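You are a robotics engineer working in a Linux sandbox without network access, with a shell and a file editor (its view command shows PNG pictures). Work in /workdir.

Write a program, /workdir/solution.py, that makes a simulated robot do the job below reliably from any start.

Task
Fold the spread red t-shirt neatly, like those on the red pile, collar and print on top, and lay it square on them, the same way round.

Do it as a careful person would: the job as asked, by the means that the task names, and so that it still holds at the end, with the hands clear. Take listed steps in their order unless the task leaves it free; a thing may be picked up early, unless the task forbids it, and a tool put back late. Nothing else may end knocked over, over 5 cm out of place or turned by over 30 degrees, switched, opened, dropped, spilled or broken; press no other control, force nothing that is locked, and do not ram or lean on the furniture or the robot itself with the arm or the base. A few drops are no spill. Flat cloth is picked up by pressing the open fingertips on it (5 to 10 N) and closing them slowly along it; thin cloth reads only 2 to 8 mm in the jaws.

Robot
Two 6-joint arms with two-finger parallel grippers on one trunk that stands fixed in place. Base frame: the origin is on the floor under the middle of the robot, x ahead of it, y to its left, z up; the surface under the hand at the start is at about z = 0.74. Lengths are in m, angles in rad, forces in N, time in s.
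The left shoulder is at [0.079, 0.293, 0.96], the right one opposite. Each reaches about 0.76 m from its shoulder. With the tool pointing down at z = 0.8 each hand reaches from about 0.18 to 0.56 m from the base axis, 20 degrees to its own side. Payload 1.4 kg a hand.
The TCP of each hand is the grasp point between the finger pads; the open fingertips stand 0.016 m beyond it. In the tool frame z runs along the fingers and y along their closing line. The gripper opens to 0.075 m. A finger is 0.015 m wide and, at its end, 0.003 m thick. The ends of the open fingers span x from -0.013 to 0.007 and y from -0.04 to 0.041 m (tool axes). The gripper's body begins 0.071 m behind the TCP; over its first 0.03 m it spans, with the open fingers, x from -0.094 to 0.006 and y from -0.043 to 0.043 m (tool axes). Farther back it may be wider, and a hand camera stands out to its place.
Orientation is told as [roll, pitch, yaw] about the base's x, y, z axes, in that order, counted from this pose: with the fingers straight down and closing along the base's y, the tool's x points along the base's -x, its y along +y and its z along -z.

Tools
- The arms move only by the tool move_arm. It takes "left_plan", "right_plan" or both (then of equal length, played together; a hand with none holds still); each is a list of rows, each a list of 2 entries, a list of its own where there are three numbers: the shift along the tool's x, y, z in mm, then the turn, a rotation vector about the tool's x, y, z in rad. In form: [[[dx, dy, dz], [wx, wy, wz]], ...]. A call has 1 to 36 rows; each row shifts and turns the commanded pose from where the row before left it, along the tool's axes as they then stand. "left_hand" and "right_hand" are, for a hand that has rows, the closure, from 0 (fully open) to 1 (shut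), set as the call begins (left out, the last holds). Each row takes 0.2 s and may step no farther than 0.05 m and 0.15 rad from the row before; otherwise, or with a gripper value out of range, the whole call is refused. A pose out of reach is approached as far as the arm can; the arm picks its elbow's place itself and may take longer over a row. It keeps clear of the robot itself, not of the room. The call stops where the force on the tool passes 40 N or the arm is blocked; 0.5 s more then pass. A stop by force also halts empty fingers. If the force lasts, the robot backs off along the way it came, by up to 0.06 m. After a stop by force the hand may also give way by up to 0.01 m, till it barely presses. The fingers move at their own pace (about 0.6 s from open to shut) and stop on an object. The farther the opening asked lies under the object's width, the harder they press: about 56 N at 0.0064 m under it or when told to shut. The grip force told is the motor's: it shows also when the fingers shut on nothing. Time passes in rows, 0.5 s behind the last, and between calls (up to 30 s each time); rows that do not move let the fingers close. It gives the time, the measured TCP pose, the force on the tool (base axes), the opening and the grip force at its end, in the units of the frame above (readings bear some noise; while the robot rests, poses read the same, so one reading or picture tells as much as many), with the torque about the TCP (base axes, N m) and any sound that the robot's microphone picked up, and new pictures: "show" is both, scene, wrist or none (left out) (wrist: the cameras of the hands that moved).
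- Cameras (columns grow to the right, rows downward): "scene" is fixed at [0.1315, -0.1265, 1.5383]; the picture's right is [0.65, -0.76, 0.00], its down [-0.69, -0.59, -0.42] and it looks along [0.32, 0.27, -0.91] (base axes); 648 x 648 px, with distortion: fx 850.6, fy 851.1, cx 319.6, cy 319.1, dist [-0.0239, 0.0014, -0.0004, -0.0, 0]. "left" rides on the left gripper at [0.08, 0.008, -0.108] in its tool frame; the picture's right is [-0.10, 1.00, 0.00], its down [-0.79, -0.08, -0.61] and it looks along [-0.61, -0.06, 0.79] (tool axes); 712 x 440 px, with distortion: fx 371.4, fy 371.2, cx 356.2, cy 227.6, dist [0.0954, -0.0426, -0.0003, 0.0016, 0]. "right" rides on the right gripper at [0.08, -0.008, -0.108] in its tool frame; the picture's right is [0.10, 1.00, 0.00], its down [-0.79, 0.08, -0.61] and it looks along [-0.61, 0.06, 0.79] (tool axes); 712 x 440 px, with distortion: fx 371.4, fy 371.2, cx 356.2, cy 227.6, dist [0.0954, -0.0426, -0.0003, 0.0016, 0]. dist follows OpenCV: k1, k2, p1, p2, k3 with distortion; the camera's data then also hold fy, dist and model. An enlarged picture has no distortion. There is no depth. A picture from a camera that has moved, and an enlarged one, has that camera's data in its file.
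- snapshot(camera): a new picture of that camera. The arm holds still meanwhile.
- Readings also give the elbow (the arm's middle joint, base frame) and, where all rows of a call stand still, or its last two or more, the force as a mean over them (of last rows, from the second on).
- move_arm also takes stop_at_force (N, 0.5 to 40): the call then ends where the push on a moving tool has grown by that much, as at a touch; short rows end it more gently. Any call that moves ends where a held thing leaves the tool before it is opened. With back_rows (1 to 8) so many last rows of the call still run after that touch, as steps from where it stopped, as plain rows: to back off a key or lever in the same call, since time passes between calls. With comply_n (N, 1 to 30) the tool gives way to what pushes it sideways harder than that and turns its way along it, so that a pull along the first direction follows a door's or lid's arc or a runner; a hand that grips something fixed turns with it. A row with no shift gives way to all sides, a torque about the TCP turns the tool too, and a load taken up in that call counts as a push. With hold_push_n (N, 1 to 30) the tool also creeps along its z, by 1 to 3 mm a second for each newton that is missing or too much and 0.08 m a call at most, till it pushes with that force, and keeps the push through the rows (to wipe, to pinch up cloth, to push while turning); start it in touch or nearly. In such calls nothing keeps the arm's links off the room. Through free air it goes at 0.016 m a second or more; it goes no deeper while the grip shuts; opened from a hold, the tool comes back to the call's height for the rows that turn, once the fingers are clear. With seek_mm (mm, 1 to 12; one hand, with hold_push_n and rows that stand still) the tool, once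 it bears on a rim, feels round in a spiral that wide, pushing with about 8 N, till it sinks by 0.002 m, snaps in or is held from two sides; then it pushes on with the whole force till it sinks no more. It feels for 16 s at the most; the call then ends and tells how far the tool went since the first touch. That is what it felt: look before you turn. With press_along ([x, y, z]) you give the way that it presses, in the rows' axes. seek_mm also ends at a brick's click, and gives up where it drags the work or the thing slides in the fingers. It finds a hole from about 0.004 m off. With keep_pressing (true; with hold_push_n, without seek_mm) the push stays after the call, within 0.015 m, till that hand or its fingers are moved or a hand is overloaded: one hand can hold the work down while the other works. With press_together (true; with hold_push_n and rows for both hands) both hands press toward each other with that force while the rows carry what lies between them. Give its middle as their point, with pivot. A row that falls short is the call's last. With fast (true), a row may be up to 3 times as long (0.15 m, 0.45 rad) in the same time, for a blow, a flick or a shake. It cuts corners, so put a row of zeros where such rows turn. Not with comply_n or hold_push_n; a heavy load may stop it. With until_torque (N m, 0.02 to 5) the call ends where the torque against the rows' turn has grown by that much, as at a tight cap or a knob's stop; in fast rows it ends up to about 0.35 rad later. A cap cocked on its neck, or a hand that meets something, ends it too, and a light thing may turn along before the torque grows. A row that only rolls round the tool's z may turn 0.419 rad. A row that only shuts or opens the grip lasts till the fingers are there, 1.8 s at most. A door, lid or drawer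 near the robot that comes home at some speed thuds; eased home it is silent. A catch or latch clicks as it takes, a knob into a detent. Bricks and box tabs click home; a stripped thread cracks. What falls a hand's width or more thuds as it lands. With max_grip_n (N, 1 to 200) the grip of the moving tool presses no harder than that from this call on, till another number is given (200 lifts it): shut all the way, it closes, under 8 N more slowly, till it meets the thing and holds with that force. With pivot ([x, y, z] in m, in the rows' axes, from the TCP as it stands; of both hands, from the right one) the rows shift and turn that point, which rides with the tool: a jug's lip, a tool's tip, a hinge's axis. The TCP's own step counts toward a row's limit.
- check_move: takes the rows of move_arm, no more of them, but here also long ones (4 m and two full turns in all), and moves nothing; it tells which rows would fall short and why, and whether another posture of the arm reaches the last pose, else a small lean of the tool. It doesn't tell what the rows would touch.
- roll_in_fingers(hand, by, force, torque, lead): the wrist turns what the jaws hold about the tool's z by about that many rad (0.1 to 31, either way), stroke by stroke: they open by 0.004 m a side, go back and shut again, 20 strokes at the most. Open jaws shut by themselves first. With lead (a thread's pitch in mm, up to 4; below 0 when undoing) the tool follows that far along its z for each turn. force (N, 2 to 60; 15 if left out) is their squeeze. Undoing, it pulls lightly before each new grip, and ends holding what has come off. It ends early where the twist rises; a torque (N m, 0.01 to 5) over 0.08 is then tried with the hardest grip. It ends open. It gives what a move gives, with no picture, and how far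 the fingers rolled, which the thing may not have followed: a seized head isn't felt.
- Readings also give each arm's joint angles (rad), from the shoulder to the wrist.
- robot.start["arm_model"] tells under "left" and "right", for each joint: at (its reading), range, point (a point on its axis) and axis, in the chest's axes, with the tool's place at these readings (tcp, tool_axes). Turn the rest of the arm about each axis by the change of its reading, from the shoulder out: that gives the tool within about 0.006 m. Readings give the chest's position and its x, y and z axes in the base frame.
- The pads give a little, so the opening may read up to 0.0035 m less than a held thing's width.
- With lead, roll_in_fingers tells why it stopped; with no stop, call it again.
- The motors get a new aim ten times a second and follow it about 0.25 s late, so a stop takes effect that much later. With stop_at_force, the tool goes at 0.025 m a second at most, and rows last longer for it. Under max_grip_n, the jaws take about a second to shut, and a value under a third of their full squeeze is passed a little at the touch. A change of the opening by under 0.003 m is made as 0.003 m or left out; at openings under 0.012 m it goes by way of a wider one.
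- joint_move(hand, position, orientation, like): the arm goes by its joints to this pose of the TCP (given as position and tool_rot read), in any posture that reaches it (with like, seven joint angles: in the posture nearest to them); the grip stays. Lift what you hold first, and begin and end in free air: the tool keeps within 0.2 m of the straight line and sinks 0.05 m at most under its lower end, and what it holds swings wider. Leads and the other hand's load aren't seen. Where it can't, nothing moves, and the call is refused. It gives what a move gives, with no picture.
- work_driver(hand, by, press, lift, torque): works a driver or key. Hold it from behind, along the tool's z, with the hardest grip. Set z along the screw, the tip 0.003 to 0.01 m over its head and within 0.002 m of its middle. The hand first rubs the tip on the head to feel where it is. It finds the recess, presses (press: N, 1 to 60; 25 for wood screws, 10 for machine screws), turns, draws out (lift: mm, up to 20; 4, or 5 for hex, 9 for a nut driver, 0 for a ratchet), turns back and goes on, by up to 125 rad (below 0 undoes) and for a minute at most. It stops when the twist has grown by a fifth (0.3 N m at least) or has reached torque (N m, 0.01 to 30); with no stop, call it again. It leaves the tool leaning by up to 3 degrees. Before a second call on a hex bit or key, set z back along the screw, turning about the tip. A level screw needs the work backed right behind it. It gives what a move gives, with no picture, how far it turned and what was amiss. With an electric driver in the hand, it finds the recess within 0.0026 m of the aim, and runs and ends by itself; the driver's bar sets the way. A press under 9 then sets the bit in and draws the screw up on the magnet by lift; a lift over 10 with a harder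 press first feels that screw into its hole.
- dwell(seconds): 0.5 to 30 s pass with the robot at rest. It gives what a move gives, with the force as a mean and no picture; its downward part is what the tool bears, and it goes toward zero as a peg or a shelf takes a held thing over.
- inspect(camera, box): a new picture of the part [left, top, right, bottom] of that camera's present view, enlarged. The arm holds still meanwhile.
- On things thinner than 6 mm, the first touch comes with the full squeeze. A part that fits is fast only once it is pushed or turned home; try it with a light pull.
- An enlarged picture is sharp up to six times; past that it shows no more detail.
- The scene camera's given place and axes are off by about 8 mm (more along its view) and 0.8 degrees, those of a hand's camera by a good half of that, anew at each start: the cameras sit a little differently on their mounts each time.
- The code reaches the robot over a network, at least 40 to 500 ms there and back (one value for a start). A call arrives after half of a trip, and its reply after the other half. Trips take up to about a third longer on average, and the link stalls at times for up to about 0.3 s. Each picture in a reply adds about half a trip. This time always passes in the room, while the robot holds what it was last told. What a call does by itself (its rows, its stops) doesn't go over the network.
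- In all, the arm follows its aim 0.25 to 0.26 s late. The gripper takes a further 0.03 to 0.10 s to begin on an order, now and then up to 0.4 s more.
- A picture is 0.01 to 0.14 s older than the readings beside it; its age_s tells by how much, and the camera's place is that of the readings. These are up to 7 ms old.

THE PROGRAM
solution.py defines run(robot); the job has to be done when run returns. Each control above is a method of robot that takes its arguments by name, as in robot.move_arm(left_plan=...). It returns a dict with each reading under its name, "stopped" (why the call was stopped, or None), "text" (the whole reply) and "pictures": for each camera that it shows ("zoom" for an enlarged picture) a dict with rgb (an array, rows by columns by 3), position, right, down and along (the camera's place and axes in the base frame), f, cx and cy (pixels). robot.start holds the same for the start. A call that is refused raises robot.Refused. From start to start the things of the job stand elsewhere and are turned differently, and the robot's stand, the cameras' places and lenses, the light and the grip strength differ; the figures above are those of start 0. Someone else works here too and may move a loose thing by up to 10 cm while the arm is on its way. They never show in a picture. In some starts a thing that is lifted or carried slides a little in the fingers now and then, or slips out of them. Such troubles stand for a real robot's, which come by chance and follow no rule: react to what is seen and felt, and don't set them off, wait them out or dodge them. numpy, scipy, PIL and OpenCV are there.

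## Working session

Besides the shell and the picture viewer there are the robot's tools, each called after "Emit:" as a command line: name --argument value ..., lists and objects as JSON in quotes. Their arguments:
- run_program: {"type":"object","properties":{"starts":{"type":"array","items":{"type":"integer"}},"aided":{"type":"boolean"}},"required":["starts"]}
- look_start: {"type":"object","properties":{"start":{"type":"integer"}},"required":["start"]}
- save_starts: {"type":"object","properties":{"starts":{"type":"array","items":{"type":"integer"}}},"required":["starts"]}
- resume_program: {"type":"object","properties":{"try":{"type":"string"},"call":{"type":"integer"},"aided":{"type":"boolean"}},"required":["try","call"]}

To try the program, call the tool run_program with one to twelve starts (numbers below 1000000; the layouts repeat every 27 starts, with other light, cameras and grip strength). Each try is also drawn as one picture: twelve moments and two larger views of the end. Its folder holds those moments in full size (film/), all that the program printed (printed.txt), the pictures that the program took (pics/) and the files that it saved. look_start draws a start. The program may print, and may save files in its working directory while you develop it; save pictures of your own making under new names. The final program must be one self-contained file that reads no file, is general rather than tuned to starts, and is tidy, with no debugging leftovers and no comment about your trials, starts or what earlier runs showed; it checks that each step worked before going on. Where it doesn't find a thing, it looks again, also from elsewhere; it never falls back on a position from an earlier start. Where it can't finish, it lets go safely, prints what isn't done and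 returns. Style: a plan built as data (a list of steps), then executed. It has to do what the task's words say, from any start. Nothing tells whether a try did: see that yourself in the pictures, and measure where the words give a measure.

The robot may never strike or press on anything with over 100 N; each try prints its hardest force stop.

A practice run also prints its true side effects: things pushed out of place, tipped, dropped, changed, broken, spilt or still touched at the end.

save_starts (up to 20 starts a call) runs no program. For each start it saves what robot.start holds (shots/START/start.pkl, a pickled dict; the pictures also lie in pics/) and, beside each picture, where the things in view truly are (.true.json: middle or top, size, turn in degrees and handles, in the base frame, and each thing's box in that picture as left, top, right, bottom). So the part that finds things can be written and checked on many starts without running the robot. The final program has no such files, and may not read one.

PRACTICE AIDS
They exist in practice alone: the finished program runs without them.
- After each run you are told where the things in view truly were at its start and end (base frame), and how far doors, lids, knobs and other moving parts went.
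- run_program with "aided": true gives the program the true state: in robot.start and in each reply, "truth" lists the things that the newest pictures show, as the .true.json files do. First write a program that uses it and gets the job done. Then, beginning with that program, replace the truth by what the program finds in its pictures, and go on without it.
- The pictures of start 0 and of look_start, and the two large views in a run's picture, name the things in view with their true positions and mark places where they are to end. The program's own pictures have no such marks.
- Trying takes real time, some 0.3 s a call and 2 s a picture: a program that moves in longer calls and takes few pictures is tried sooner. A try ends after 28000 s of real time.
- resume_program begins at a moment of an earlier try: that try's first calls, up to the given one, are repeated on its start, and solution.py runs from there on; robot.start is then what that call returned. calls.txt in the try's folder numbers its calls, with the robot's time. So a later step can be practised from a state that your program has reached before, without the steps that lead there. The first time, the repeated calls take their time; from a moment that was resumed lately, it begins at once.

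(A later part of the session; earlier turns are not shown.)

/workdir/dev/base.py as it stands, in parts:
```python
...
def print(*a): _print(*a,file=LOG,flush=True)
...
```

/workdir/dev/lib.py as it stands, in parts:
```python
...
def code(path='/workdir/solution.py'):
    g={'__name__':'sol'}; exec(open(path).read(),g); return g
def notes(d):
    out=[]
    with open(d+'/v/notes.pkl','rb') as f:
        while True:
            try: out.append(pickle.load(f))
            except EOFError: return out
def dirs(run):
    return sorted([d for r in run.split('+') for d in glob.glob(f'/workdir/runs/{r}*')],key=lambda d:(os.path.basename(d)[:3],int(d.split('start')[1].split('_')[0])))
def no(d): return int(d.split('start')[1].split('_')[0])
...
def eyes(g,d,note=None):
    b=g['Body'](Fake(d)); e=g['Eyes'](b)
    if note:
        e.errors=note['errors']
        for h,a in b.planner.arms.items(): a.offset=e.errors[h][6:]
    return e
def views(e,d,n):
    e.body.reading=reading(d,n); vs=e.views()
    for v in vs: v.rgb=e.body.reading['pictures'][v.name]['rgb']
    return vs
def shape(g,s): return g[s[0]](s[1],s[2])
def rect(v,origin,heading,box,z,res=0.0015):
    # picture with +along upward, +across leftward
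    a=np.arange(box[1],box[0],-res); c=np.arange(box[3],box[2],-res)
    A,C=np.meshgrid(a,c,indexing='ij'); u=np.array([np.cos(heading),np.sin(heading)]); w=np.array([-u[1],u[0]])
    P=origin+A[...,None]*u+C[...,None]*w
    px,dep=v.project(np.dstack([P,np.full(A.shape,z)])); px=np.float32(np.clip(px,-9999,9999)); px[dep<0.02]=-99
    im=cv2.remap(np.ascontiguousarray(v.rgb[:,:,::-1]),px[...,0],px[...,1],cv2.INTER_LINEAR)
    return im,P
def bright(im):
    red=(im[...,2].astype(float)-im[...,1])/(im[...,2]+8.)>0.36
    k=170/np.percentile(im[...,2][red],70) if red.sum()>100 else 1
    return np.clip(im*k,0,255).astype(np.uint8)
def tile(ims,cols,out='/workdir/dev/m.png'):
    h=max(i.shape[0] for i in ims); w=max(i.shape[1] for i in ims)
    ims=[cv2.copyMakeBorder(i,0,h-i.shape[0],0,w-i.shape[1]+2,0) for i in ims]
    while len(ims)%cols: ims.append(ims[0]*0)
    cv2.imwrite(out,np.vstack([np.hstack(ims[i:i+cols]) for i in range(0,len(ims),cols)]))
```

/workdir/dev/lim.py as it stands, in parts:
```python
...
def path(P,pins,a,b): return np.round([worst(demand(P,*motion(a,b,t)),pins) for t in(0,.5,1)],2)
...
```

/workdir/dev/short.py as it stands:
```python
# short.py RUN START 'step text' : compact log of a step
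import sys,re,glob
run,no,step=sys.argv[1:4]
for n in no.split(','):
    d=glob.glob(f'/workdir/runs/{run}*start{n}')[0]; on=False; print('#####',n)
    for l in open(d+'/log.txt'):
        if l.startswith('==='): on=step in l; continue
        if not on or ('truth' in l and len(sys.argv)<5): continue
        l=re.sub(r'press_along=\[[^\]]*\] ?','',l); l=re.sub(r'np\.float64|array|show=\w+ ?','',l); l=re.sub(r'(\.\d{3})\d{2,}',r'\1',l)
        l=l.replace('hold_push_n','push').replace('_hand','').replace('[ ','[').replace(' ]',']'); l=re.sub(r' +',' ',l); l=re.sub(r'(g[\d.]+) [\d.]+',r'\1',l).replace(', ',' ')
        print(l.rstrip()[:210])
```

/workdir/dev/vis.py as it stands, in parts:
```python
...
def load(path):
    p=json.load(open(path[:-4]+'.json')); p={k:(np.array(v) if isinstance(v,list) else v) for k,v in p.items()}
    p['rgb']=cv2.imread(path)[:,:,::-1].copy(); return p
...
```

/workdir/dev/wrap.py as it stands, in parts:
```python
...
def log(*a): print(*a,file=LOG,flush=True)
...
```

```bash
cd /workdir && grep -h "^      >" runs/02[3-9]*/log.txt | sed -E 's/-?[0-9]+(\.[0-9]+)?/N/g' | cut -c1-220 | sort | uniq -c | sort -rn | head -30; cat mk.sh; cat dev/mock.py; grep -h "survey" runs/02[7-9]*/log.txt | cut -c1-200 | head -40
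```

```text
     23       > left hand out of reach, approached as far as the arm can: row N (row N: the arm would meet the robot's body; short by N m and N rad)
      5       > stopped in row N (right hand): the force on the tool passed its limit at N N (the readings are from after the stop); the commanded pose is now the measured one
      4       > stopped in row N (left hand): the arm was blocked (arm near the robot's body); the commanded pose is now the measured one
      2       > stopped in row N (right hand): the arm was blocked (arm near the robot's body); the commanded pose is now the measured one
      1       > right hand out of reach, approached as far as the arm can: row N (row N: the arm would meet the robot's body; short by N m and N rad)
#!/bin/bash
# dev build: mk.sh 'VARIANTS=...'
cd /workdir; cat src/a_motion.py src/b_vision.py src/c_job.py dev/wrap.py > solution.py; echo "${1:-VARIANTS=[{\}]}" >> solution.py
import sys,pickle,json,copy,numpy as np
sys.path.insert(0,'dev')
import kin
from scipy.spatial.transform import Rotation as Rot
class Mock:
    class Refused(Exception): pass
    def __init__(s,no,truth=None):
        s.start=pickle.load(open(f'shots/{no%27}/start.pkl','rb'))
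        s.start['truth']=truth or json.load(open(f'shots/{no%27}/pics/000_right.true.json'))['things']
        s.A={h:kin.Arm(s.start['arm_model'][h],np.array(s.start['chest position'])) for h in('left','right')}
        s.q={h:s.A[h].at.copy() for h in s.A}; s.cmd={h:s.A[h].fk(s.q[h])[:2] for h in s.A}; s.gap={h:0.075 for h in s.A}; s.t=0
    def reading(s,text=''):
        o=dict(s.start); o['time']=s.t; o['text']=text
        for h in s.A:
            p,R=s.A[h].fk(s.q[h])[:2]; o[h+'_position']=p.tolist(); o[h+'_tool_rot']=Rot.from_matrix(R@kin.R0).as_euler('xyz').tolist()
            o[h+'_joint angles']=np.insert(s.q[h],2,0).tolist(); o[h+'_finger_gap']=round(max(s.gap[h],0.003),4); o[h+'_force']=[0,0,0]
        return o
    def move_arm(s,**kw):
        text=''
        for h in s.A:
            if h+'_hand' in kw: s.gap[h]=0.075*(1-kw[h+'_hand'])
            rows=kw.get(h+'_plan',[]); assert len(rows)<=36
            for i,(d,w) in enumerate(rows):
                assert np.linalg.norm(d)<=50 and np.linalg.norm(w)<=0.15,(d,w)
                p,R=s.cmd[h]; p=p+R@np.array(d)/1000; R=R@kin.rotv(w)
                q,ok=s.A[h].ik(p,R,s.q[h],margin=0.0)
                if not ok: text+=f'MOCK {h} out of reach row {i+1} {q.round(2)}\n'; break
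                s.q[h]=q; s.cmd[h]=(p,R)
        s.t+=0.2*len(kw.get('left_plan') or kw.get('right_plan'))+0.6
        return s.reading(text.strip() or 'time')
    def snapshot(s,camera): return s.reading()
    def dwell(s,seconds): return s.reading()
if __name__=='__main__':
    g={'__name__':'sol'}; exec(open('solution.py').read(),g)
    for no in map(int,sys.argv[1:]):
        g['startno']=lambda:no; g['NCALL'][0]=0; print('== start',no)
        g['run'](Mock(no))
  * survey 0.0058 0.9341 [ 0.233 -0.037 -0.447 -0.953  1.106 -0.285] [ 0.324  1.265 -0.19  -0.788  1.559  0.423] shirt [ 0.258  0.031 -0.034  1.     1.     1.     1.   ] pile [ 0.375 -0.418 -0.012  0.
  * survey 0.0194 0.8209 [-0.249 -0.442  0.853 -0.338  0.579 -2.546] [ 0.099  1.105 -0.12   0.952  0.006  0.129] shirt [0.216 0.017 0.104 1.    1.    1.    1.   ] pile [ 0.319 -0.464 -0.025  0.226  0.
  * survey 0.0149 0.8477 [-0.237  0.661  0.763  3.043  1.444 -0.863] [ 0.439  0.668  0.518  2.655 -0.031 -0.775] shirt [ 0.179  0.109 -0.138  1.     1.     1.     1.   ] pile [ 0.312 -0.417  0.02   0.
  * survey 0.0055 0.9631 [-0.427 -0.406 -0.522 -1.678 -0.782 -2.268] [-0.115  0.569 -0.484 -2.417 -0.459 -1.244] shirt [ 0.246 -0.086  0.221  1.     1.     1.     1.   ] pile [ 0.334 -0.513  0.004  0.
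  * survey 0.0255 0.8038 [-0.329  0.052  0.106 -0.164 -0.807 -0.724] [-0.156  0.21   0.873  0.902 -0.828 -2.211] shirt [ 0.171  0.045 -0.002  1.     1.     1.     1.   ] pile [ 0.317 -0.474 -0.013  0.
  * survey 0.0109 0.9664 [-0.343  0.547 -0.387  1.451  1.597  3.207] [ 0.064  0.21  -0.25  -4.058  1.309  1.55 ] shirt [ 0.225  0.027 -0.063  1.     1.     1.     1.   ] pile [ 0.337 -0.462 -0.014  0.
  * survey 0.0241 0.9586 [ 0.05  -0.298  0.037 -2.857  0.117  0.228] [ 0.022  1.168  0.028  0.803  1.333 -0.913] shirt [ 0.238  0.047 -0.037  1.     1.     1.     1.   ] pile [ 0.323 -0.478 -0.055  0.
  * survey 0.0133 0.8869 [-0.448 -0.094  0.79   0.111  0.131  0.977] [-0.252  0.465  0.29   0.68  -1.049 -1.366] shirt [0.186 0.025 0.052 1.    1.    1.    1.   ] pile [ 0.319 -0.468 -0.036  0.226  0.
  * survey 0.0032 0.8578 [-0.448  1.165 -0.036  1.651 -0.102 -1.641] [-0.045 -0.131  0.602 -2.067 -2.044 -2.766] shirt [0.228 0.123 0.069 1.    1.    1.    1.   ] pile [ 0.323 -0.358 -0.006  0.226  0.
  * survey 0.0193 0.9441 [-0.25  -0.173  0.109 -2.789  0.291 -3.014] [-0.303  1.397 -1.25   0.097 -0.673 -2.301] shirt [ 0.248 -0.006  0.156  1.     1.     1.     1.   ] pile [ 0.33  -0.473 -0.041  0.
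  * survey 0.0043 0.9627 [ 0.004  0.084 -0.432 -1.099  0.915 -1.574] [-0.183  0.643  0.008  0.648 -0.594  3.791] shirt [ 0.207  0.055 -0.162  1.     1.     1.     1.   ] pile [ 0.321 -0.465 -0.028  0.
  * survey 0.0149 0.6428 [-0.536 -0.312 -0.108 -1.522 -0.739 -4.929] [-0.275  0.667  0.396 -0.644 -0.792  3.355] shirt [0.234 0.071 0.083 1.    1.    1.    1.   ] pile [ 0.372 -0.416  0.035  0.226  0.
  * survey 0.0037 0.9586 [-0.075  0.686  0.34   0.372  1.139  1.936] [ 0.263  0.727  0.199 -0.067  0.186 -0.285] shirt [ 0.199 -0.02   0.032  1.     1.     1.     1.   ] pile [ 0.321 -0.463 -0.015  0.
  * survey 0.0078 0.8699 [-0.655  0.364  0.105 -0.686 -2.4    4.448] [ 0.018  0.488  0.218  0.155  1.181 -2.205] shirt [ 0.208 -0.025 -0.226  1.     1.     1.     1.   ] pile [ 0.325 -0.568 -0.007  0.
  * survey 0.0126 0.9395 [-0.331  1.328 -0.736  3.054 -0.185 -1.478] [ 0.229  0.416 -0.132 -0.91   0.018 -0.447] shirt [ 0.223  0.049 -0.04   1.     1.     1.     1.   ] pile [ 0.326 -0.462 -0.009  0.
  * survey 0.006 0.9395 [-0.07  -1.168  1.033 -3.1   -1.297  2.091] [-0.55   1.028 -0.54  -0.996 -0.519  0.279] shirt [ 0.276 -0.14   0.07   1.     1.     1.     1.   ] pile [ 0.375 -0.566 -0.016  0.2
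  * survey 0.004 0.9578 [-0.323  0.382  0.564 -1.34  -0.596 -0.674] [-0.061  0.73  -0.329 -0.931 -1.24  -4.46 ] shirt [ 0.23  -0.083  0.032  1.     1.     1.     1.   ] pile [ 0.326 -0.561 -0.005  0.2
  * survey 0.0054 0.9517 [-0.501  0.91   0.27   0.521 -2.044  2.297] [ 0.241  0.675 -0.155  0.16   1.523 -3.315] shirt [ 0.201  0.097 -0.035  1.     1.     1.     1.   ] pile [ 0.323 -0.415  0.01   0.
  * survey 0.0147 0.8214 [-0.454  0.035 -0.834  1.42   0.92  -2.992] [-0.154  0.406  0.734 -0.733 -0.693  3.486] shirt [ 0.232  0.092 -0.132  1.     1.     1.     1.   ] pile [ 0.318 -0.415  0.022  0.
  * survey 0.0052 0.8939 [ 0.07  -0.443  1.037  1.981  0.624  0.333] [-0.131  1.132  0.189  2.738  0.034 -2.336] shirt [0.198 0.011 0.186 1.    1.    1.    1.   ] pile [ 0.309 -0.415 -0.009  0.226  0.
  * survey 0.0079 0.9633 [-0.272  1.394  0.81   0.433  1.169 -4.712] [ 0.184 -0.229 -0.561 -1.069 -1.175  1.684] shirt [0.231 0.002 0.074 1.    1.    1.    1.   ] pile [ 0.327 -0.455 -0.006  0.226  0.
  * survey 0.0189 0.7931 [-0.358  0.329  0.458  2.274  1.555 -1.31 ] [-0.166  0.185  0.654  1.775 -1.695  0.874] shirt [0.197 0.091 0.046 1.    1.    1.    1.   ] pile [ 0.366 -0.414 -0.028  0.226  0.
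  * survey 0.0042 0.9206 [-0.393  0.483 -0.535  0.72   0.539  3.483] [ 0.168  0.153 -0.212 -0.444  0.318  0.811] shirt [ 0.241  0.179 -0.352  1.     1.     1.     1.   ] pile [ 0.322 -0.413  0.021  0.
  * survey 0.015 0.9427 [ 0.091  0.299  0.48  -1.449  3.392  0.461] [-0.07   0.996 -0.929  1.224  0.868  1.321] shirt [ 0.201 -0.044  0.15   1.     1.     1.     1.   ] pile [ 0.324 -0.517 -0.012  0.2
  * survey 0.0192 0.9839 [-0.092  0.627  0.653  1.462  0.871  0.565] [ 0.486 -0.041  0.318 -4.669 -0.442  1.659] shirt [ 0.234 -0.025  0.126  1.     1.     1.     1.   ] pile [ 0.336 -0.46   0.022  0.
  * survey 0.0067 0.9742 [ 0.073 -0.137 -0.246 -0.757  1.003  0.544] [-0.016  0.226 -0.039 -1.027 -0.29  -0.061] shirt [ 0.199 -0.035  0.133  1.     1.     1.     1.   ] pile [ 0.325 -0.465 -0.015  0.
  * survey 0.0069 0.7582 [-0.535  0.001 -0.503  0.6    0.37  -1.228] [ 0.022  0.8    0.447 -1.108 -1.672  1.865] shirt [ 0.252  0.191 -0.136  1.     1.     1.     1.   ] pile [ 0.376 -0.354 -0.01   0.
  * survey 0.0122 0.8954 [ 0.124  0.9    0.406 -2.639  1.461 -0.614] [ 0.373  0.748 -0.663 -0.3    1.511  0.671] shirt [ 0.261  0.035 -0.035  1.     1.     1.     1.   ] pile [ 0.376 -0.418 -0.01   0.
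  * survey 0.0166 0.8871 [-0.131 -0.103  0.871 -0.637  0.323 -2.488] [0.011 1.57  0.352 0.5   0.114 0.335] shirt [0.215 0.014 0.104 1.    1.    1.    1.   ] pile [ 0.319 -0.468 -0.033  0.226  0.2    0
  * survey 0.016 0.7469 [-0.032  0.977  0.007  3.301  1.229 -1.101] [ 0.191 -0.182  0.91   2.922  0.282 -0.718] shirt [ 0.18   0.104 -0.143  1.     1.     1.     1.   ] pile [ 0.312 -0.42  -0.006  0.2
  * survey 0.0052 0.8732 [-0.232 -0.416  0.356 -2.557 -0.475 -1.607] [-0.102  0.276 -0.392 -2.254 -0.53  -0.823] shirt [ 0.244 -0.087  0.219  1.     1.     1.     1.   ] pile [ 0.338 -0.513 -0.017  0.
  * survey 0.0031 0.992 [ 0.045  0.167  0.095 -0.158 -0.82  -0.636] [-0.461  0.227  0.506  2.241 -1.521 -2.687] shirt [ 0.166  0.045 -0.009  1.     1.     1.     1.   ] pile [ 0.312 -0.469 -0.018  0.2
  * survey 0.0204 0.9638 [-0.369  1.435  0.235  1.923  1.339  3.261] [ 0.271 -0.225  0.011 -2.472  0.909  0.603] shirt [ 0.205  0.026 -0.055  1.     1.     1.     1.   ] pile [ 0.325 -0.449  0.024  0.
  * survey 0.0239 0.9186 [-0.033 -0.427 -0.003 -2.268  0.1    0.312] [-0.007  0.993 -0.283  1.673  1.258 -1.248] shirt [ 0.233  0.047 -0.034  1.     1.     1.     1.   ] pile [ 0.319 -0.474 -0.025  0.
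  * survey 0.0048 0.9816 [-0.159 -0.192  0.304  0.653  0.003  1.38 ] [-0.253 -0.144  0.661  1.276 -0.863 -1.628] shirt [0.185 0.023 0.051 1.    1.    1.    1.   ] pile [ 0.313 -0.466 -0.014  0.226  0.
  * survey 0.0051 0.8739 [-0.393  0.946 -0.775  2.336 -0.011 -2.052] [ 0.061  0.185 -0.526 -1.454 -2.038 -2.491] shirt [0.231 0.126 0.065 1.    1.    1.    1.   ] pile [ 0.338 -0.359  0.032  0.226  0.
```

```bash
cd /workdir && python3 dev/short.py 028 1074 'push the pile' | cut -c1-260; python3 dev/short.py 028 1074 'fold the hem' | cut -c1-260; python3 dev/short.py 028 1074 'turn the' | cut -c1-260; for d in runs/028*; do awk '/^===/{s=$0} /out of reach|stopped|blocked/{print FILENAME, s, $0}' $d/log.txt | cut -c10-260; done
```

```text
##### 1074
#80 [202.0] n=1 l [0.33 0.44 0.948] a[-1.1 -0.01 -0.01] F[0 -2 -2] g0.0061 | r [0.331 -0.441 0.949] a[1.1 -0. 0.] F[2 -2 0] g0.0051
#81 [205.9] n=13 right=0.92 l [0.329 0.442 0.953] a[-1.1 0.01 -0. ] F[2 0 0] g0.0061 | r [0.254 -0.412 0.966] a[-0.6 0.01 -0.12] F[0 0 0] g0.0051
 * pile 0.8525 shirt [0.341 0.14 3.152 0.229 0.196 0.055] pile [0.324 -0.462 -0.011 0.23 0.201 0.101]
#82 [210.1] n=15 right=0.0 r [0.323 -0.606 0.759] a[-1.57 0. -0.12] F[0 -1 2] g0.0751
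#83 [212.9] n=10 push=3 r [0.324 -0.607 0.738] a[-1.57 0. -0.12] F[0 0 3] g0.0751
#84 [214.5] n=4 push=3 r [0.324 -0.607 0.738] a[-1.57 0. -0.12] F[0 0 5] g0.0751
#85 [221.0] n=28 r [0.325 -0.242 0.741] a[-1.58 -0. -0.11] F[3 -2 -2] g0.0751
 * pushed [0.001 -0.003 0.002] shirt [0.341 0.14 3.152 0.229 0.196 0.055]
#86 [222.8] n=5 r [0.326 -0.289 0.895] a[-1.57 -0. -0.12] F[0 0 -3] g0.0751
#87 [228.5] n=24 l [0.328 0.44 0.948] a[-1.1 -0.01 0. ] F[-2 0 0] g0.0061 | r [0.33 -0.44 0.948] a[1.09 0. 0.01] F[3 0 0] g0.0751
#88 [232.2] n=12 left=0.92 l [0.282 -0.06 0.969] a[-1.06 0.02 0.15] F[0 -1 1] g0.0061 | r [0.328 -0.441 0.948] a[1.1 0. 0.01] F[1 0 0] g0.0751
#89 [235.8] n=12 right=0.92 l [0.33 0.439 0.949] a[-1.09 0. -0. ] F[-2 -2 -2] g0.0061 | r [0.258 -0.173 0.967] a[0.59 -0. -0.13] F[-3 -2 -2] g0.0054
 * pile 0.9268 shirt [0.341 0.14 3.152 0.229 0.196 0.055] pile [0.322 -0.132 0.012 0.23 0.202 0.131]
#109 [290.2] n=15 right=0.0 r [0.317 0.02 0.766] a[1.57 -0.01 -0.11] F[-1 1 1] g0.0751
#110 [292.9] n=10 push=3 r [0.316 0.019 0.738] a[1.57 -0.01 -0.12] F[-2 -4 4] g0.0751
#111 [294.5] n=4 push=3 r [0.316 0.019 0.738] a[1.57 -0.01 -0.11] F[-1 0 4] g0.0751
#112 [301.0] n=28 r [0.319 -0.348 0.74] a[1.57 0. -0.1] F[-1 2 -1] g0.0751
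 * pushed [0.003 0.006 0.002] shirt [0.316 -0.128 -0.001 0.234 0.199 0.123]
#113 [302.8] n=5 r [0.318 -0.301 0.897] a[1.57 -0. -0.13] F[-1 0 -2] g0.0751
#114 [304.4] n=4 l [0.329 0.44 0.951] a[-1.1 -0. -0.] F[-4 -2 -2] g0.0068 | r [0.33 -0.443 0.948] a[1.09 0. -0.01] F[-2 0 -2] g0.0751
#115 [308.3] n=13 right=0.92 l [0.33 0.44 0.951] a[-1.1 0. -0.] F[-2 -1 0] g0.0068 | r [0.248 -0.416 0.969] a[-0.61 0.01 -0.12] F[2 -2 1] g0.0051
 * pile 0.8968 shirt [0.322 -0.45 -0.107 0.23 0.191 0.113] pile [0.322 -0.45 -0.107 0.23 0.191 0.113]
##### 1074
#50 [129.3] n=12 left=0.47 right=0.47 l [0.288 0.085 0.762] a[-1.64 0.17 0.44] F[0 0 3] g0.0401 | r [0.28 -0.077 0.764] a[1.51 -0.17 0.45] F[0 0 1] g0.0398
 * hover {'right': ((1.0) ([0.001 0.002])) 'left': (0.0 ([0. -0.]))} shirt [0.278 -0.001 -0.064 0.106 0.101 0.095 0.087]
#51 [130.6] n=1 l [0.288 0.085 0.755] a[-1.63 0.17 0.45] F[0 0 1] g0.0401 | r [0.28 -0.076 0.754] a[1.51 -0.17 0.44] F[0 0 2] g0.0398
#52 [133.4] n=10 push=6 l [0.29 0.085 0.744] a[-1.63 0.17 0.45] F[-3 3 10] g0.0401 | r [0.281 -0.076 0.745] a[1.51 -0.17 0.44] F[-2 -3 10] g0.0398
#53 [135.0] n=4 push=6 l [0.29 0.085 0.744] a[-1.63 0.17 0.45] F[-3 2 11] g0.0401 | r [0.281 -0.076 0.745] a[1.51 -0.17 0.44] F[-4 -2 10] g0.0401
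#54 [136.8] n=5 push=6 l [0.294 0.081 0.744] a[-1.63 -0.05 0.47] F[-4 2 6] g0.0398 | r [0.285 -0.073 0.744] a[1.5 0.05 0.45] F[-3 -3 9] g0.0398
#55 [138.4] n=4 push=6 l [0.296 0.078 0.742] a[-1.64 0.05 0.48] F[0 1 7] g0.0398 | r [0.288 -0.069 0.742] a[1.51 -0.05 0.47] F[-1 -1 6] g0.0398
 * level {'left': ([2.167 -0.307 -0.006]) 'right': ([2.088 -0.112 0.023])} shirt [0.278 -0.001 -0.064 0.106 0.101 0.095 0.087]
#56 [140.6] n=4 push=6 left=1.0 right=1.0 l [0.303 0.075 0.743] a[-1.64 0.08 0.49] F[0 2 9] g0.0034 | r [0.294 -0.066 0.744] a[1.5 -0.07 0.48] F[-2 -2 8] g0.0037
 * pinched 0.976 {'left': ([0.044 0.072]) 'right': ([0.047 -0.069])} {'left': ([0.033 0.08]) 'right': ([0.034 -0.069])} shirt [0.253 0.006 -0.082 0.106 0.101 0.095 0.087]
#57 [142.3] n=2 l [0.303 0.075 0.774] a[-1.64 0.09 0.49] F[-1 0 -2] g0.0034 | r [0.296 -0.066 0.776] a[1.5 -0.08 0.49] F[0 0 -3] g0.0034
 * pair -0.0012 {'left': (0.492) 'right': (0.491)} shirt [0.253 0.006 -0.082 0.106 0.101 0.095 0.087]
#58 [146.0] n=14 l [0.364 0.077 0.953] a[-1.66 0.01 0.5] F[-5 1 -2] g0.0034 | r [0.349 -0.075 0.947] a[1.49 -0.01 0.5] F[-3 0 -2] g0.0034
 * lifted 0.9316 shirt [0.113 0.021 -0.084 0.106 0.101 0.095 0.087]
#59 [149.8] n=12 l [0.544 0.063 0.793] a[-1.66 0.2 0.5] F[-8 2 0] g0.0034 | r [0.527 -0.089 0.792] a[1.49 -0.19 0.49] F[-5 -1 0] g0.0034
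 * over 0.8681 shirt [0.108 0.019 -0.084 0.106 0.101 0.095 0.087]
#60 [151.8] n=4 l [0.57 0.061 0.77] a[-1.66 0.2 0.5] F[-8 3 2] g0.0034 | r [0.556 -0.093 0.771] a[1.48 -0.2 0.5] F[-2 1 1] g0.0034
#61 [153.4] n=4 left=0.6 right=0.6 l [0.594 0.061 0.777] a[-1.65 0.26 0.5] F[2 0 0] g0.0303 | r [0.577 -0.095 0.777] a[1.48 -0.21 0.5] F[-6 -2 1] g0.0296
#62 [154.9] n=3 l [0.601 0.065 0.862] a[-1.62 0.34 0.52] F[-4 0 -2] g0.0303 | r [0.584 -0.097 0.863] a[1.48 -0.22 0.5] F[-2 -1 -1] g0.0296
#63 [158.0] n=11 l [0.329 0.44 0.95] a[-1.1 0. -0.] F[2 0 -2] g0.0303 | r [0.332 -0.443 0.954] a[1.1 -0.01 -0.01] F[1 0 -1] g0.0296
 * look 0.9704 shirt [0.484 -0.006 -0.053 0.223 0.192 0.047]
##### 1074
#64 [162.9] n=17 left=0.92 right=0.92 l [0.58 0.064 0.783] a[-1.59 0.26 0.26] F[-4 2 1] g0.0065 | r [0.389 -0.03 0.778] a[-0. 0.1 0.19] F[1 0 2] g0.0051
#65 [166.2] n=10 push=4 l [0.582 0.062 0.752] a[-1.59 0.26 0.26] F[-2 1 2] g0.0061 | r [0.389 -0.03 0.75] a[-0. 0.1 0.2] F[0 0 1] g0.0051
#66 [167.7] n=4 push=4 l [0.583 0.062 0.744] a[-1.59 0.26 0.26] F[-9 4 3] g0.0061 | r [0.389 -0.03 0.746] a[-0.01 0.11 0.2] F[0 -1 4] g0.0051
#67 [169.3] n=4 push=4 l [0.585 0.06 0.744] a[-1.59 0.27 0.27] F[-3 2 4] g0.0061 | r [0.389 -0.03 0.745] a[-0.01 0.11 0.2] F[0 -1 6] g0.0051
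 * spots {'left': ([0.09  0.075]) 'right': ([-0.09 -0.03])} {'left': ([0.098 0.072]) 'right': ([-0.093 -0.029])} shirt [0.484 -0.006 -0.053 0.223 0.192 0.047]
#68 [173.8] n=17 push=4 l [0.385 0.154 0.74] a[-0.01 -0.08 0.07] F[6 0 10] g0.0058 | r [0.437 -0.039 0.742] a[1.58 0.01 0.02] F[-3 -3 5] g0.0051
#69 [175.0] n=2 push=4 l [0.35 0.16 0.741] a[0. -0.08 -0.01] F[5 -1 11] g0.0061 | r [0.446 -0.028 0.742] a[1.6 -0.02 0.05] F[1 0 5] g0.0051
#70 [176.5] n=3 l [0.349 0.158 0.803] a[0. -0.08 -0.01] F[0 0 -2] g0.0061 | r [0.447 -0.029 0.807] a[1.6 -0.03 0.05] F[0 1 -1] g0.0051
#71 [179.4] n=10 l [0.328 0.44 0.943] a[-1.09 -0. -0.01] F[0 0 -1] g0.0061 | r [0.327 -0.438 0.945] a[1.1 -0. 0.] F[-4 2 -2] g0.0051
 * look 0.9613 shirt [0.42 0.063 1.487 0.225 0.194 0.061]
#72 [184.1] n=16 left=0.92 right=0.92 l [0.502 0.145 0.777] a[-1.6 -0.07 0.07] F[1 0 1] g0.0061 | r [0.342 0.023 0.776] a[-0.03 0.05 0.12] F[-2 -2 1] g0.0051
#73 [186.8] n=10 push=4 l [0.502 0.144 0.747] a[-1.6 -0.07 0.07] F[0 -1 1] g0.0061 | r [0.343 0.026 0.746] a[-0.03 0.05 0.12] F[-1 -1 2] g0.0051
#74 [188.4] n=4 push=4 l [0.503 0.144 0.742] a[-1.6 -0.06 0.07] F[0 0 3] g0.0061 | r [0.343 0.026 0.743] a[-0.03 0.05 0.12] F[-1 -1 5] g0.0051
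#75 [190.0] n=4 push=4 l [0.503 0.144 0.741] a[-1.6 -0.06 0.07] F[0 1 6] g0.0061 | r [0.343 0.026 0.743] a[-0.03 0.05 0.12] F[-2 -2 5] g0.0051
 * spots {'left': ([0.09  -0.075]) 'right': ([-0.045 0.075])} {'left': ([0.087 -0.076]) 'right': ([-0.043 0.074])} shirt [0.42 0.063 1.487 0.225 0.194 0.061]
#76 [194.7] n=18 push=4 l [0.289 0.212 0.743] a[0.03 -0.13 -0.1] F[1 0 10] g0.0058 | r [0.394 0.058 0.742] a[1.61 0.02 0.14] F[-4 -7 5] g0.0051
#77 [195.9] n=2 push=4 l [0.252 0.215 0.745] a[0.06 -0.13 -0.23] F[1 -1 10] g0.0058 | r [0.396 0.069 0.742] a[1.63 0.02 0.17] F[0 -2 5] g0.0051
#78 [197.2] n=2 l [0.251 0.212 0.817] a[0.06 -0.13 -0.22] F[1 0 0] g0.0061 | r [0.395 0.069 0.807] a[1.63 -0.03 0.2] F[5 4 -2] g0.0051
#79 [200.4] n=12 l [0.334 0.441 0.946] a[-1.1 0. -0.01] F[-4 -2 -2] g0.0061 | r [0.331 -0.445 0.944] a[1.1 0. -0.] F[-2 2 -1] g0.0051
 * look 0.9468 shirt [0.341 0.14 3.152 0.229 0.196 0.055]
start1076/log.txt === lay the shirt on the pile       > right hand out of reach, approached as far as the arm can: row 3 (row 3: the arm would meet the robot's body; short by 0.003 m and 0.017 rad)
start1080/log.txt === lay the shirt on the pile       > stopped in row 4 (left hand): the arm was blocked (arm near the robot's body); the commanded pose is now the measured one
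```

```bash
cd /workdir && python3 dev/short.py 028 1080 'lay the' | cut -c1-260 | tail -22; grep -h -B1 "blocked\|out of reach" runs/027*/log.txt | cut -c1-250 | head -30; python3 - <<'EOF'
import pickle
s=pickle.load(open('/workdir/shots/0/start.pkl','rb'))
print(s.keys()); print(s['text'][:1500] if 'text' in s else '')
print(s['arm_model']['left'])
EOF
```

```text
 * level {'left': ([5.09  0.911 3.07]) 'right': ([2.609 0.637 2.986])} shirt [0.349 0.138 3.128 0.237 0.205 0.041]
#96 [229.2] n=4 push=6 left=1.0 right=1.0 l [0.435 0.215 0.752] a[-1.57 -0.06 0.48] F[1 0 9] g0.0067 | r [0.443 0.066 0.745] a[1.55 -0.03 0.5] F[5 1 6] g0.0048
 * pinched 0.8311 {'left': ([-0.078 -0.079]) 'right': ([-0.085 0.07])} {'left': ([-0.078 -0.083]) 'right': ([-0.08  0.077])} shirt [0.358 0.136 3.154 0.237 0.205 0.041]
#97 [230.5] n=2 l [0.433 0.215 0.779] a[-1.57 -0.06 0.49] F[-1 1 -3] g0.0066 | r [0.441 0.065 0.76] a[1.55 -0.03 0.5] F[1 1 -2] g0.0048
 * pair -0.0032 {'left': (0.488) 'right': (0.498)} shirt [0.358 0.136 3.154 0.237 0.205 0.041]
#98 [237.0] n=27 l [0.28 -0.052 0.826] a[-1.53 0.11 0.51] F[1 -3 0] g0.0066 | r [0.277 -0.214 0.829] a[1.61 -0.1 0.51] F[3 0 0] g0.0047
 * nearly shirt [0.358 0.136 3.154 0.237 0.205 0.041]
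#99 [238.5] n=3 l [0.247 -0.055 0.806] a[-1.52 0.14 0.52] F[1 1 1] g0.0066 | r [0.241 -0.214 0.799] a[1.61 -0.11 0.5] F[3 -1 0] g0.0047
#100 [239.7] n=1 l [0.242 -0.054 0.806] a[-1.52 0.12 0.51] F[-1 2 2] g0.0066 | r [0.24 -0.214 0.801] a[1.61 -0.11 0.5] F[2 2 -1] g0.0047
#101 [240.5] n=1 l [0.24 -0.054 0.805] a[-1.53 0.11 0.51] F[1 1 3] g0.0066 | r [0.238 -0.216 0.801] a[1.61 -0.11 0.5] F[0 2 0] g0.0047
 * draped shirt [0.331 -0.133 0.039 0.237 0.205 0.041]
#102 [241.8] n=4 left=0.53 right=0.53 l [0.224 -0.045 0.798] a[-1.54 0.07 0.47] F[0 0 -1] g0.0346 | r [0.226 -0.219 0.799] a[1.61 -0.08 0.49] F[-1 0 -1] g0.0347
 > stopped in row 4 (left hand): the arm was blocked (arm near the robot's body); the commanded pose is now the measured one
#103 [243.3] n=3 l [0.218 -0.045 0.888] a[-1.54 0.08 0.47] F[1 0 -2] g0.0346 | r [0.221 -0.221 0.891] a[1.61 -0.09 0.49] F[0 2 -1] g0.0347
#104 [246.4] n=12 l [0.327 0.442 0.951] a[-1.09 -0. -0. ] F[-3 -2 -3] g0.0346 | r [0.332 -0.438 0.95] a[1.11 -0. -0. ] F[-4 1 -2] g0.0347
 * laid shirt [0.331 -0.133 0.039 0.237 0.205 0.041]
#105 [249.2] n=9 l [0.384 0.066 0.83] a[-1.5 0.01 0.1] F[-1 1 1] g0.0346 | r [0.398 -0.329 0.829] a[1.5 -0. 0.11] F[-1 0 0] g0.0347
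 * sides shirt [0.331 -0.133 0.039 0.237 0.205 0.041]
#106 [251.9] n=9 l [0.331 0.441 0.951] a[-1.11 0. -0.01] F[-2 -1 -2] g0.0346 | r [0.331 -0.44 0.95] a[1.11 0. -0. ] F[-2 2 -2] g0.0347
#107 [255.4] n=12 left=0.92 l [0.283 -0.061 0.971] a[-1.06 0.02 0.15] F[1 -1 2] g0.0053 | r [0.331 -0.441 0.951] a[1.1 -0. -0.] F[0 0 -1] g0.0347
#108 [258.6] n=12 right=0.92 l [0.328 0.437 0.949] a[-1.1 0. -0.01] F[-3 -2 -1] g0.0053 | r [0.255 -0.178 0.967] a[0.59 0. -0.11] F[-3 -4 -2] g0.0054
 * pile 0.7999 shirt [0.322 -0.123 0.02 0.23 0.201 0.116] pile [0.322 -0.123 0.02 0.23 0.201 0.116]
#45 [113.8] n=15 show=wrist left_hand=0.43 l [0.216 0.036 0.82 ] a[-1.72  0.15  0.64] F[0, 1, -1] g0.0425 0.1
      > left hand out of reach, approached as far as the arm can: row 9 (row 9: the arm would meet the robot's body; short by 0.01 m and 0.07 rad)
      > stopped in row 9 (left hand): the arm was blocked (arm near the robot's body); the commanded pose is now the measured one
--
#46 [115.2] n=7  l [0.219 0.031 0.813] a[-1.78  0.17  0.74] F[0, -1, 2] g0.0425 0.0
      > left hand out of reach, approached as far as the arm can: row 2 (row 2: the arm would meet the robot's body; short by 0.019 m and 0.122 rad)
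#47 [116.2] n=7  l [0.219 0.031 0.813] a[-1.78  0.17  0.74] F[-1, -1, 2] g0.0425 0.0
      > left hand out of reach, approached as far as the arm can: row 1 (row 1: the arm would meet the robot's body; short by 0.024 m and 0.122 rad)
#48 [117.2] n=7  l [0.219 0.032 0.812] a[-1.78  0.17  0.74] F[-1, -1, 2] g0.0425 0.1
      > left hand out of reach, approached as far as the arm can: row 1 (row 1: the arm would meet the robot's body; short by 0.021 m and 0.122 rad)
#49 [118.1] n=10 hold_push_n=6 press_along=[0.6628772827389078, -0.16845367803102107, 0.7295320872905476] l [0.219 0.032 0.812] a[-1.78  0.17  0.74] F[0, -1, 2] g0.0425 0.0
      > left hand out of reach, approached as far as the arm can: row 1 (row 1: the arm would meet the robot's body; short by 0.0 m and 0.0 rad)
#50 [119.1] n=4 hold_push_n=6 press_along=[0.6632786188857086, -0.1680189070651286, 0.7292675233394853] l [0.219 0.031 0.81 ] a[-1.78  0.17  0.74] F[1, 0, 2] g0.0425 0.0
      > left hand out of reach, approached as far as the arm can: row 1 (row 1: the arm would meet the robot's body; short by 0.0 m and 0.0 rad)
#51 [120.0] n=4 hold_push_n=6 press_along=[0.6653654401216164, -0.17064266074246395, 0.7267529934073201] l [0.219 0.031 0.809] a[-1.78  0.17  0.74] F[0, 0, 4] g0.0425 0.1
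      > left hand out of reach, approached as far as the arm can: row 1 (row 1: the arm would meet the robot's body; short by 0.0 m and 0.0 rad)
#52 [121.0] n=4 hold_push_n=6 press_along=[0.6650227734281728, -0.1719730499073664, 0.7267530398474159] l [0.22  0.03  0.809] a[-1.78  0.18  0.74] F[0, 0, 2] g0.0425 0.1
      > left hand out of reach, approached as far as the arm can: row 1 (row 1: the arm would meet the robot's body; short by 0.0 m and 0.0 rad)
#53 [122.0] n=4 hold_push_n=6 press_along=[0.6660612886703596, -0.17434347826258234, 0.7252356246917856] l [0.22  0.031 0.808] a[-1.78  0.18  0.74] F[0, -1, 2] g0.0425 0.0
      > left hand out of reach, approached as far as the arm can: row 1 (row 1: the arm would meet the robot's body; short by 0.0 m and 0.0 rad)
#54 [122.9] n=4 hold_push_n=6 press_along=[0.6664061287561855, -0.1751332734140775, 0.7247283684936476] l [0.221 0.03  0.808] a[-1.78  0.18  0.75] F[1, -1, 2] g0.0425 0.1
      > left hand out of reach, approached as far as the arm can: row 1 (row 1: the arm would meet the robot's body; short by 0.0 m and 0.0 rad)
--
#59 [131.8] n=4  l [0.187 0.046 0.779] a[-1.85 -0.5   0.8 ] F[-1, 0, 2] g0.0299 0.1
      > left hand out of reach, approached as far as the arm can: row 2 (row 2: the arm would meet the robot's body; short by 0.01 m and 0.07 rad)
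#60 [133.4] n=14 show=wrist left_hand=0.39 l [0.191 0.045 0.777] a[-1.85 -0.48  0.8 ] F[2, 0, -2] g0.0459 0.1
      > left hand out of reach, approached as far as the arm can: row 1 (row 1: the arm would meet the robot's body; short by 0.007 m and 0.105 rad)
--
#61 [135.1] n=10  l [0.201 0.04  0.776] a[-1.77 -0.22  0.68] F[-1, 1, 0] g0.0459 0.0
      > stopped in row 4 (left hand): the arm was blocked (arm near the robot's body); the commanded pose is now the measured one
dict_keys(['stopped', 'text', 'time', 'left_position', 'left_tool_rot', 'left_force', 'left_moment', 'left_finger_gap', 'left_gripper_force', 'left_joint angles', 'left_elbow', 'right_position', 'right_tool_rot', 'right_force', 'right_moment', 'right_finger_gap', 'right_gripper_force', 'right_joint angles', 'right_elbow', 'chest position', 'chest axes', 'pictures', 'arm_model'])
time: 0.0
left_position: [0.3583, 0.1666, 0.9529]
left_tool_rot: [-0.001, -0.005, 0.0]
left_force: [-0.1, 0.2, -0.5]
left_moment: [-0.01, 0.0, 0.01]
left_finger_gap: 0.0751
left_gripper_force: 0.1
left_joint angles: [0.372, 0.365, 0.0, 1.497, 1.274, 1.571, 0.372]
left_elbow: [0.1669, 0.2591, 1.207]
right_position: [0.3214, -0.0865, 0.9531]
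right_tool_rot: [0.009, 0.0, 0.003]
right_force: [0.2, -1.0, 0.5]
right_moment: [-0.02, 0.01, -0.01]
right_finger_gap: 0.0751
right_gripper_force: 0.0
right_joint angles: [0.607, 0.387, 0.0, 1.468, 1.283, 1.564, 0.604]
right_elbow: [0.1579, -0.232, 1.204]
chest position: [0.0001, 0.0001, 0.9601]
chest axes: [[1.0, 0.0, 0.0], [0.0, 1.0, 0.0], [0.0, 0.0, 1.0]]
{'at': [0.37106, 0.3653, 0.0, 1.49767, 1.27357, 1.57062, 0.37106], 'range': [[-2.58309, 3.01942], [-1.53589, 2.05949], [0.0, 0.0], [0.03491, 3.05433], [-1.53589, 1.53589], [0.03491, 3.10669], [-2.05949, 2.05949]], 'point': [[0.06, 0.3, -0.0409], [0.0786, 0.2927, 0.0], [0.0786, 0.2927, 0.0], [0.1665, 0.2585, 0.2466], [0.4013, 0.1672, 0.2334], [0.4384, 0.1527, 0.1596], [0.4018, 0.167, 0.1241]], 'axis': [[0.0, 0.0, -1.0], [0.3627, 0.9319, 0.0], [0.0, 0.0, 0.0], [0.3627, 0.9319, 0.0], [0.3627, 0.9319, 0.0], [0.9319, -0.3627, 0.005], [-0.0046, 0.002, 1.0]], 'slides': [False, False, False, False, False, False, False], 'tcp': [0.3584, 0.1667, -0.0071], 'tool_axes': [[-1.0, 0.0002, -0.0046], [0.0002, 1.0, -0.002], [0.0046, -0.002, -1.0]]}
```

```bash
cd /workdir/dev && cat > hstat.py <<'EOF'
import sys,re
from lib import *
print('hem corner separation / cuff separation (mm) at: strip, hem pinched, after hem, before lay, nearly, laid')
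for d in dirs(sys.argv[1]):
    cur=''; got={}
    for nt in notes(d):
        if nt['what'].startswith('==='): cur=nt['what'][4:]
        elif nt['truth'].get('small red t-shirt'): got[(cur[:12],nt['what'])]=nt['truth']['small red t-shirt']
    out=[]
    for k in (('fold the lef','look'),('fold the hem','pinched'),('fold the hem','lifted'),('fold the hem','look'),('lay the shir','pinched'),('lay the shir','nearly'),('lay the shir','laid')):
        if k in got:
            c=np.array(got[k]['own_corners']); out.append(f"{1000*abs(c[0,1]-c[1,1]):4.0f}/{1000*abs(c[2,1]-c[3,1]):3.0f}")
    L=open(d+'/log.txt').read().split('=== lay the')
    print(no(d),*out)
EOF
python3 hstat.py 028; python3 hstat.py 027
```

```text
hem corner separation / cuff separation (mm) at: strip, hem pinched, after hem, before lay, nearly, laid
1074   64/ 40   65/ 39   68/ 39   61/ 44   64/ 46  104/ 44  105/ 47
1075   73/ 28   66/ 28   75/ 27   67/ 26   72/ 25  123/ 13  122/ 13
1076   43/ 37   33/ 43   43/ 43   32/ 39   34/ 38   87/ 15   89/ 12
1077   85/ 62   94/ 62  104/ 63  103/ 64  114/ 64  178/ 50  180/ 50
1078   59/ 77   58/ 74   68/ 75   48/ 74   50/ 76   95/ 69   99/ 70
1079   76/ 71   74/ 67   77/ 68   63/ 67   68/ 60  133/ 44  131/ 45
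1080   80/ 71   78/ 71   82/ 72   74/ 72   83/ 66  131/ 48  134/ 47
1081   80/ 46   86/ 44   96/ 45   87/ 43   85/ 47  169/ 19  176/ 19
1082   72/ 12   45/ 19   65/ 22   59/ 25   63/ 13   96/ 19  109/ 19
1083   84/ 40   85/ 40   96/ 40   68/ 41   89/ 39  124/ 39  129/ 38
1084   89/ 38   94/ 37  102/ 38   95/ 40  102/ 40  149/ 29  151/ 29
1085   85/  1   82/  7   95/  7   92/  8   97/  4  156/ 21  159/ 20
hem corner separation / cuff separation (mm) at: strip, hem pinched, after hem, before lay, nearly, laid
1062   52/ 57   60/ 57   67/ 59   55/ 61   69/ 55  115/ 56
1063   55/ 66   51/ 66  104/ 66   88/ 68   95/ 68
1064   37/ 43   31/ 43   51/ 44   31/ 45   39/ 43  108/ 41
1065   59/ 89   50/ 89   53/ 90   51/ 90   73/ 91  139/ 95
1066   67/ 51   56/ 52
1067   12/ 61    7/ 60    9/ 62    6/ 62   17/ 63  209/ 13
1068   32/ 59   45/ 59
1069   30/ 32   34/ 32   40/ 31   19/ 34   20/ 35  110/ 34
1070   79/ 94   66/ 95   67/ 95   66/ 99   69/ 97
1071   87/ 59   97/ 60   98/ 60   80/ 63   93/ 62  211/ 18
1072   84/ 77   88/ 76  100/ 78   86/ 82   96/ 79  164/ 68
1073   87/ 99   96/100  102/100   87/114   96/114  131/ 84
```

```bash
cd /workdir/dev && python3 - <<'EOF'
from lib import *
ims=[]
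for d in dirs('028')[:4]:
    g=code(d+'/solution.py'); cur=''
    for nt in notes(d):
        if nt['what'].startswith('==='): cur=nt['what']
        elif 'within reach' in cur and nt['what']=='pile': sel=nt
    e=eyes(g,d,sel); s=shape(g,sel['shapes'][1]); n=sel['n']
    while not os.path.exists(f'{d}/v/{n:03d}_scene.png'): n-=1
    for nn,cam in ((n,'scene'),(sel['n'],'right')):
        v=[v for v in views(e,d,nn) if v.name==cam][0]
        im,P=rect(v,s.values[:2],s.heading,[-0.15,0.16,-0.14,0.14],0.778,0.0008); ims.append(bright(im))
tile(ims,4)
EOF
```

```text
(no output)
```

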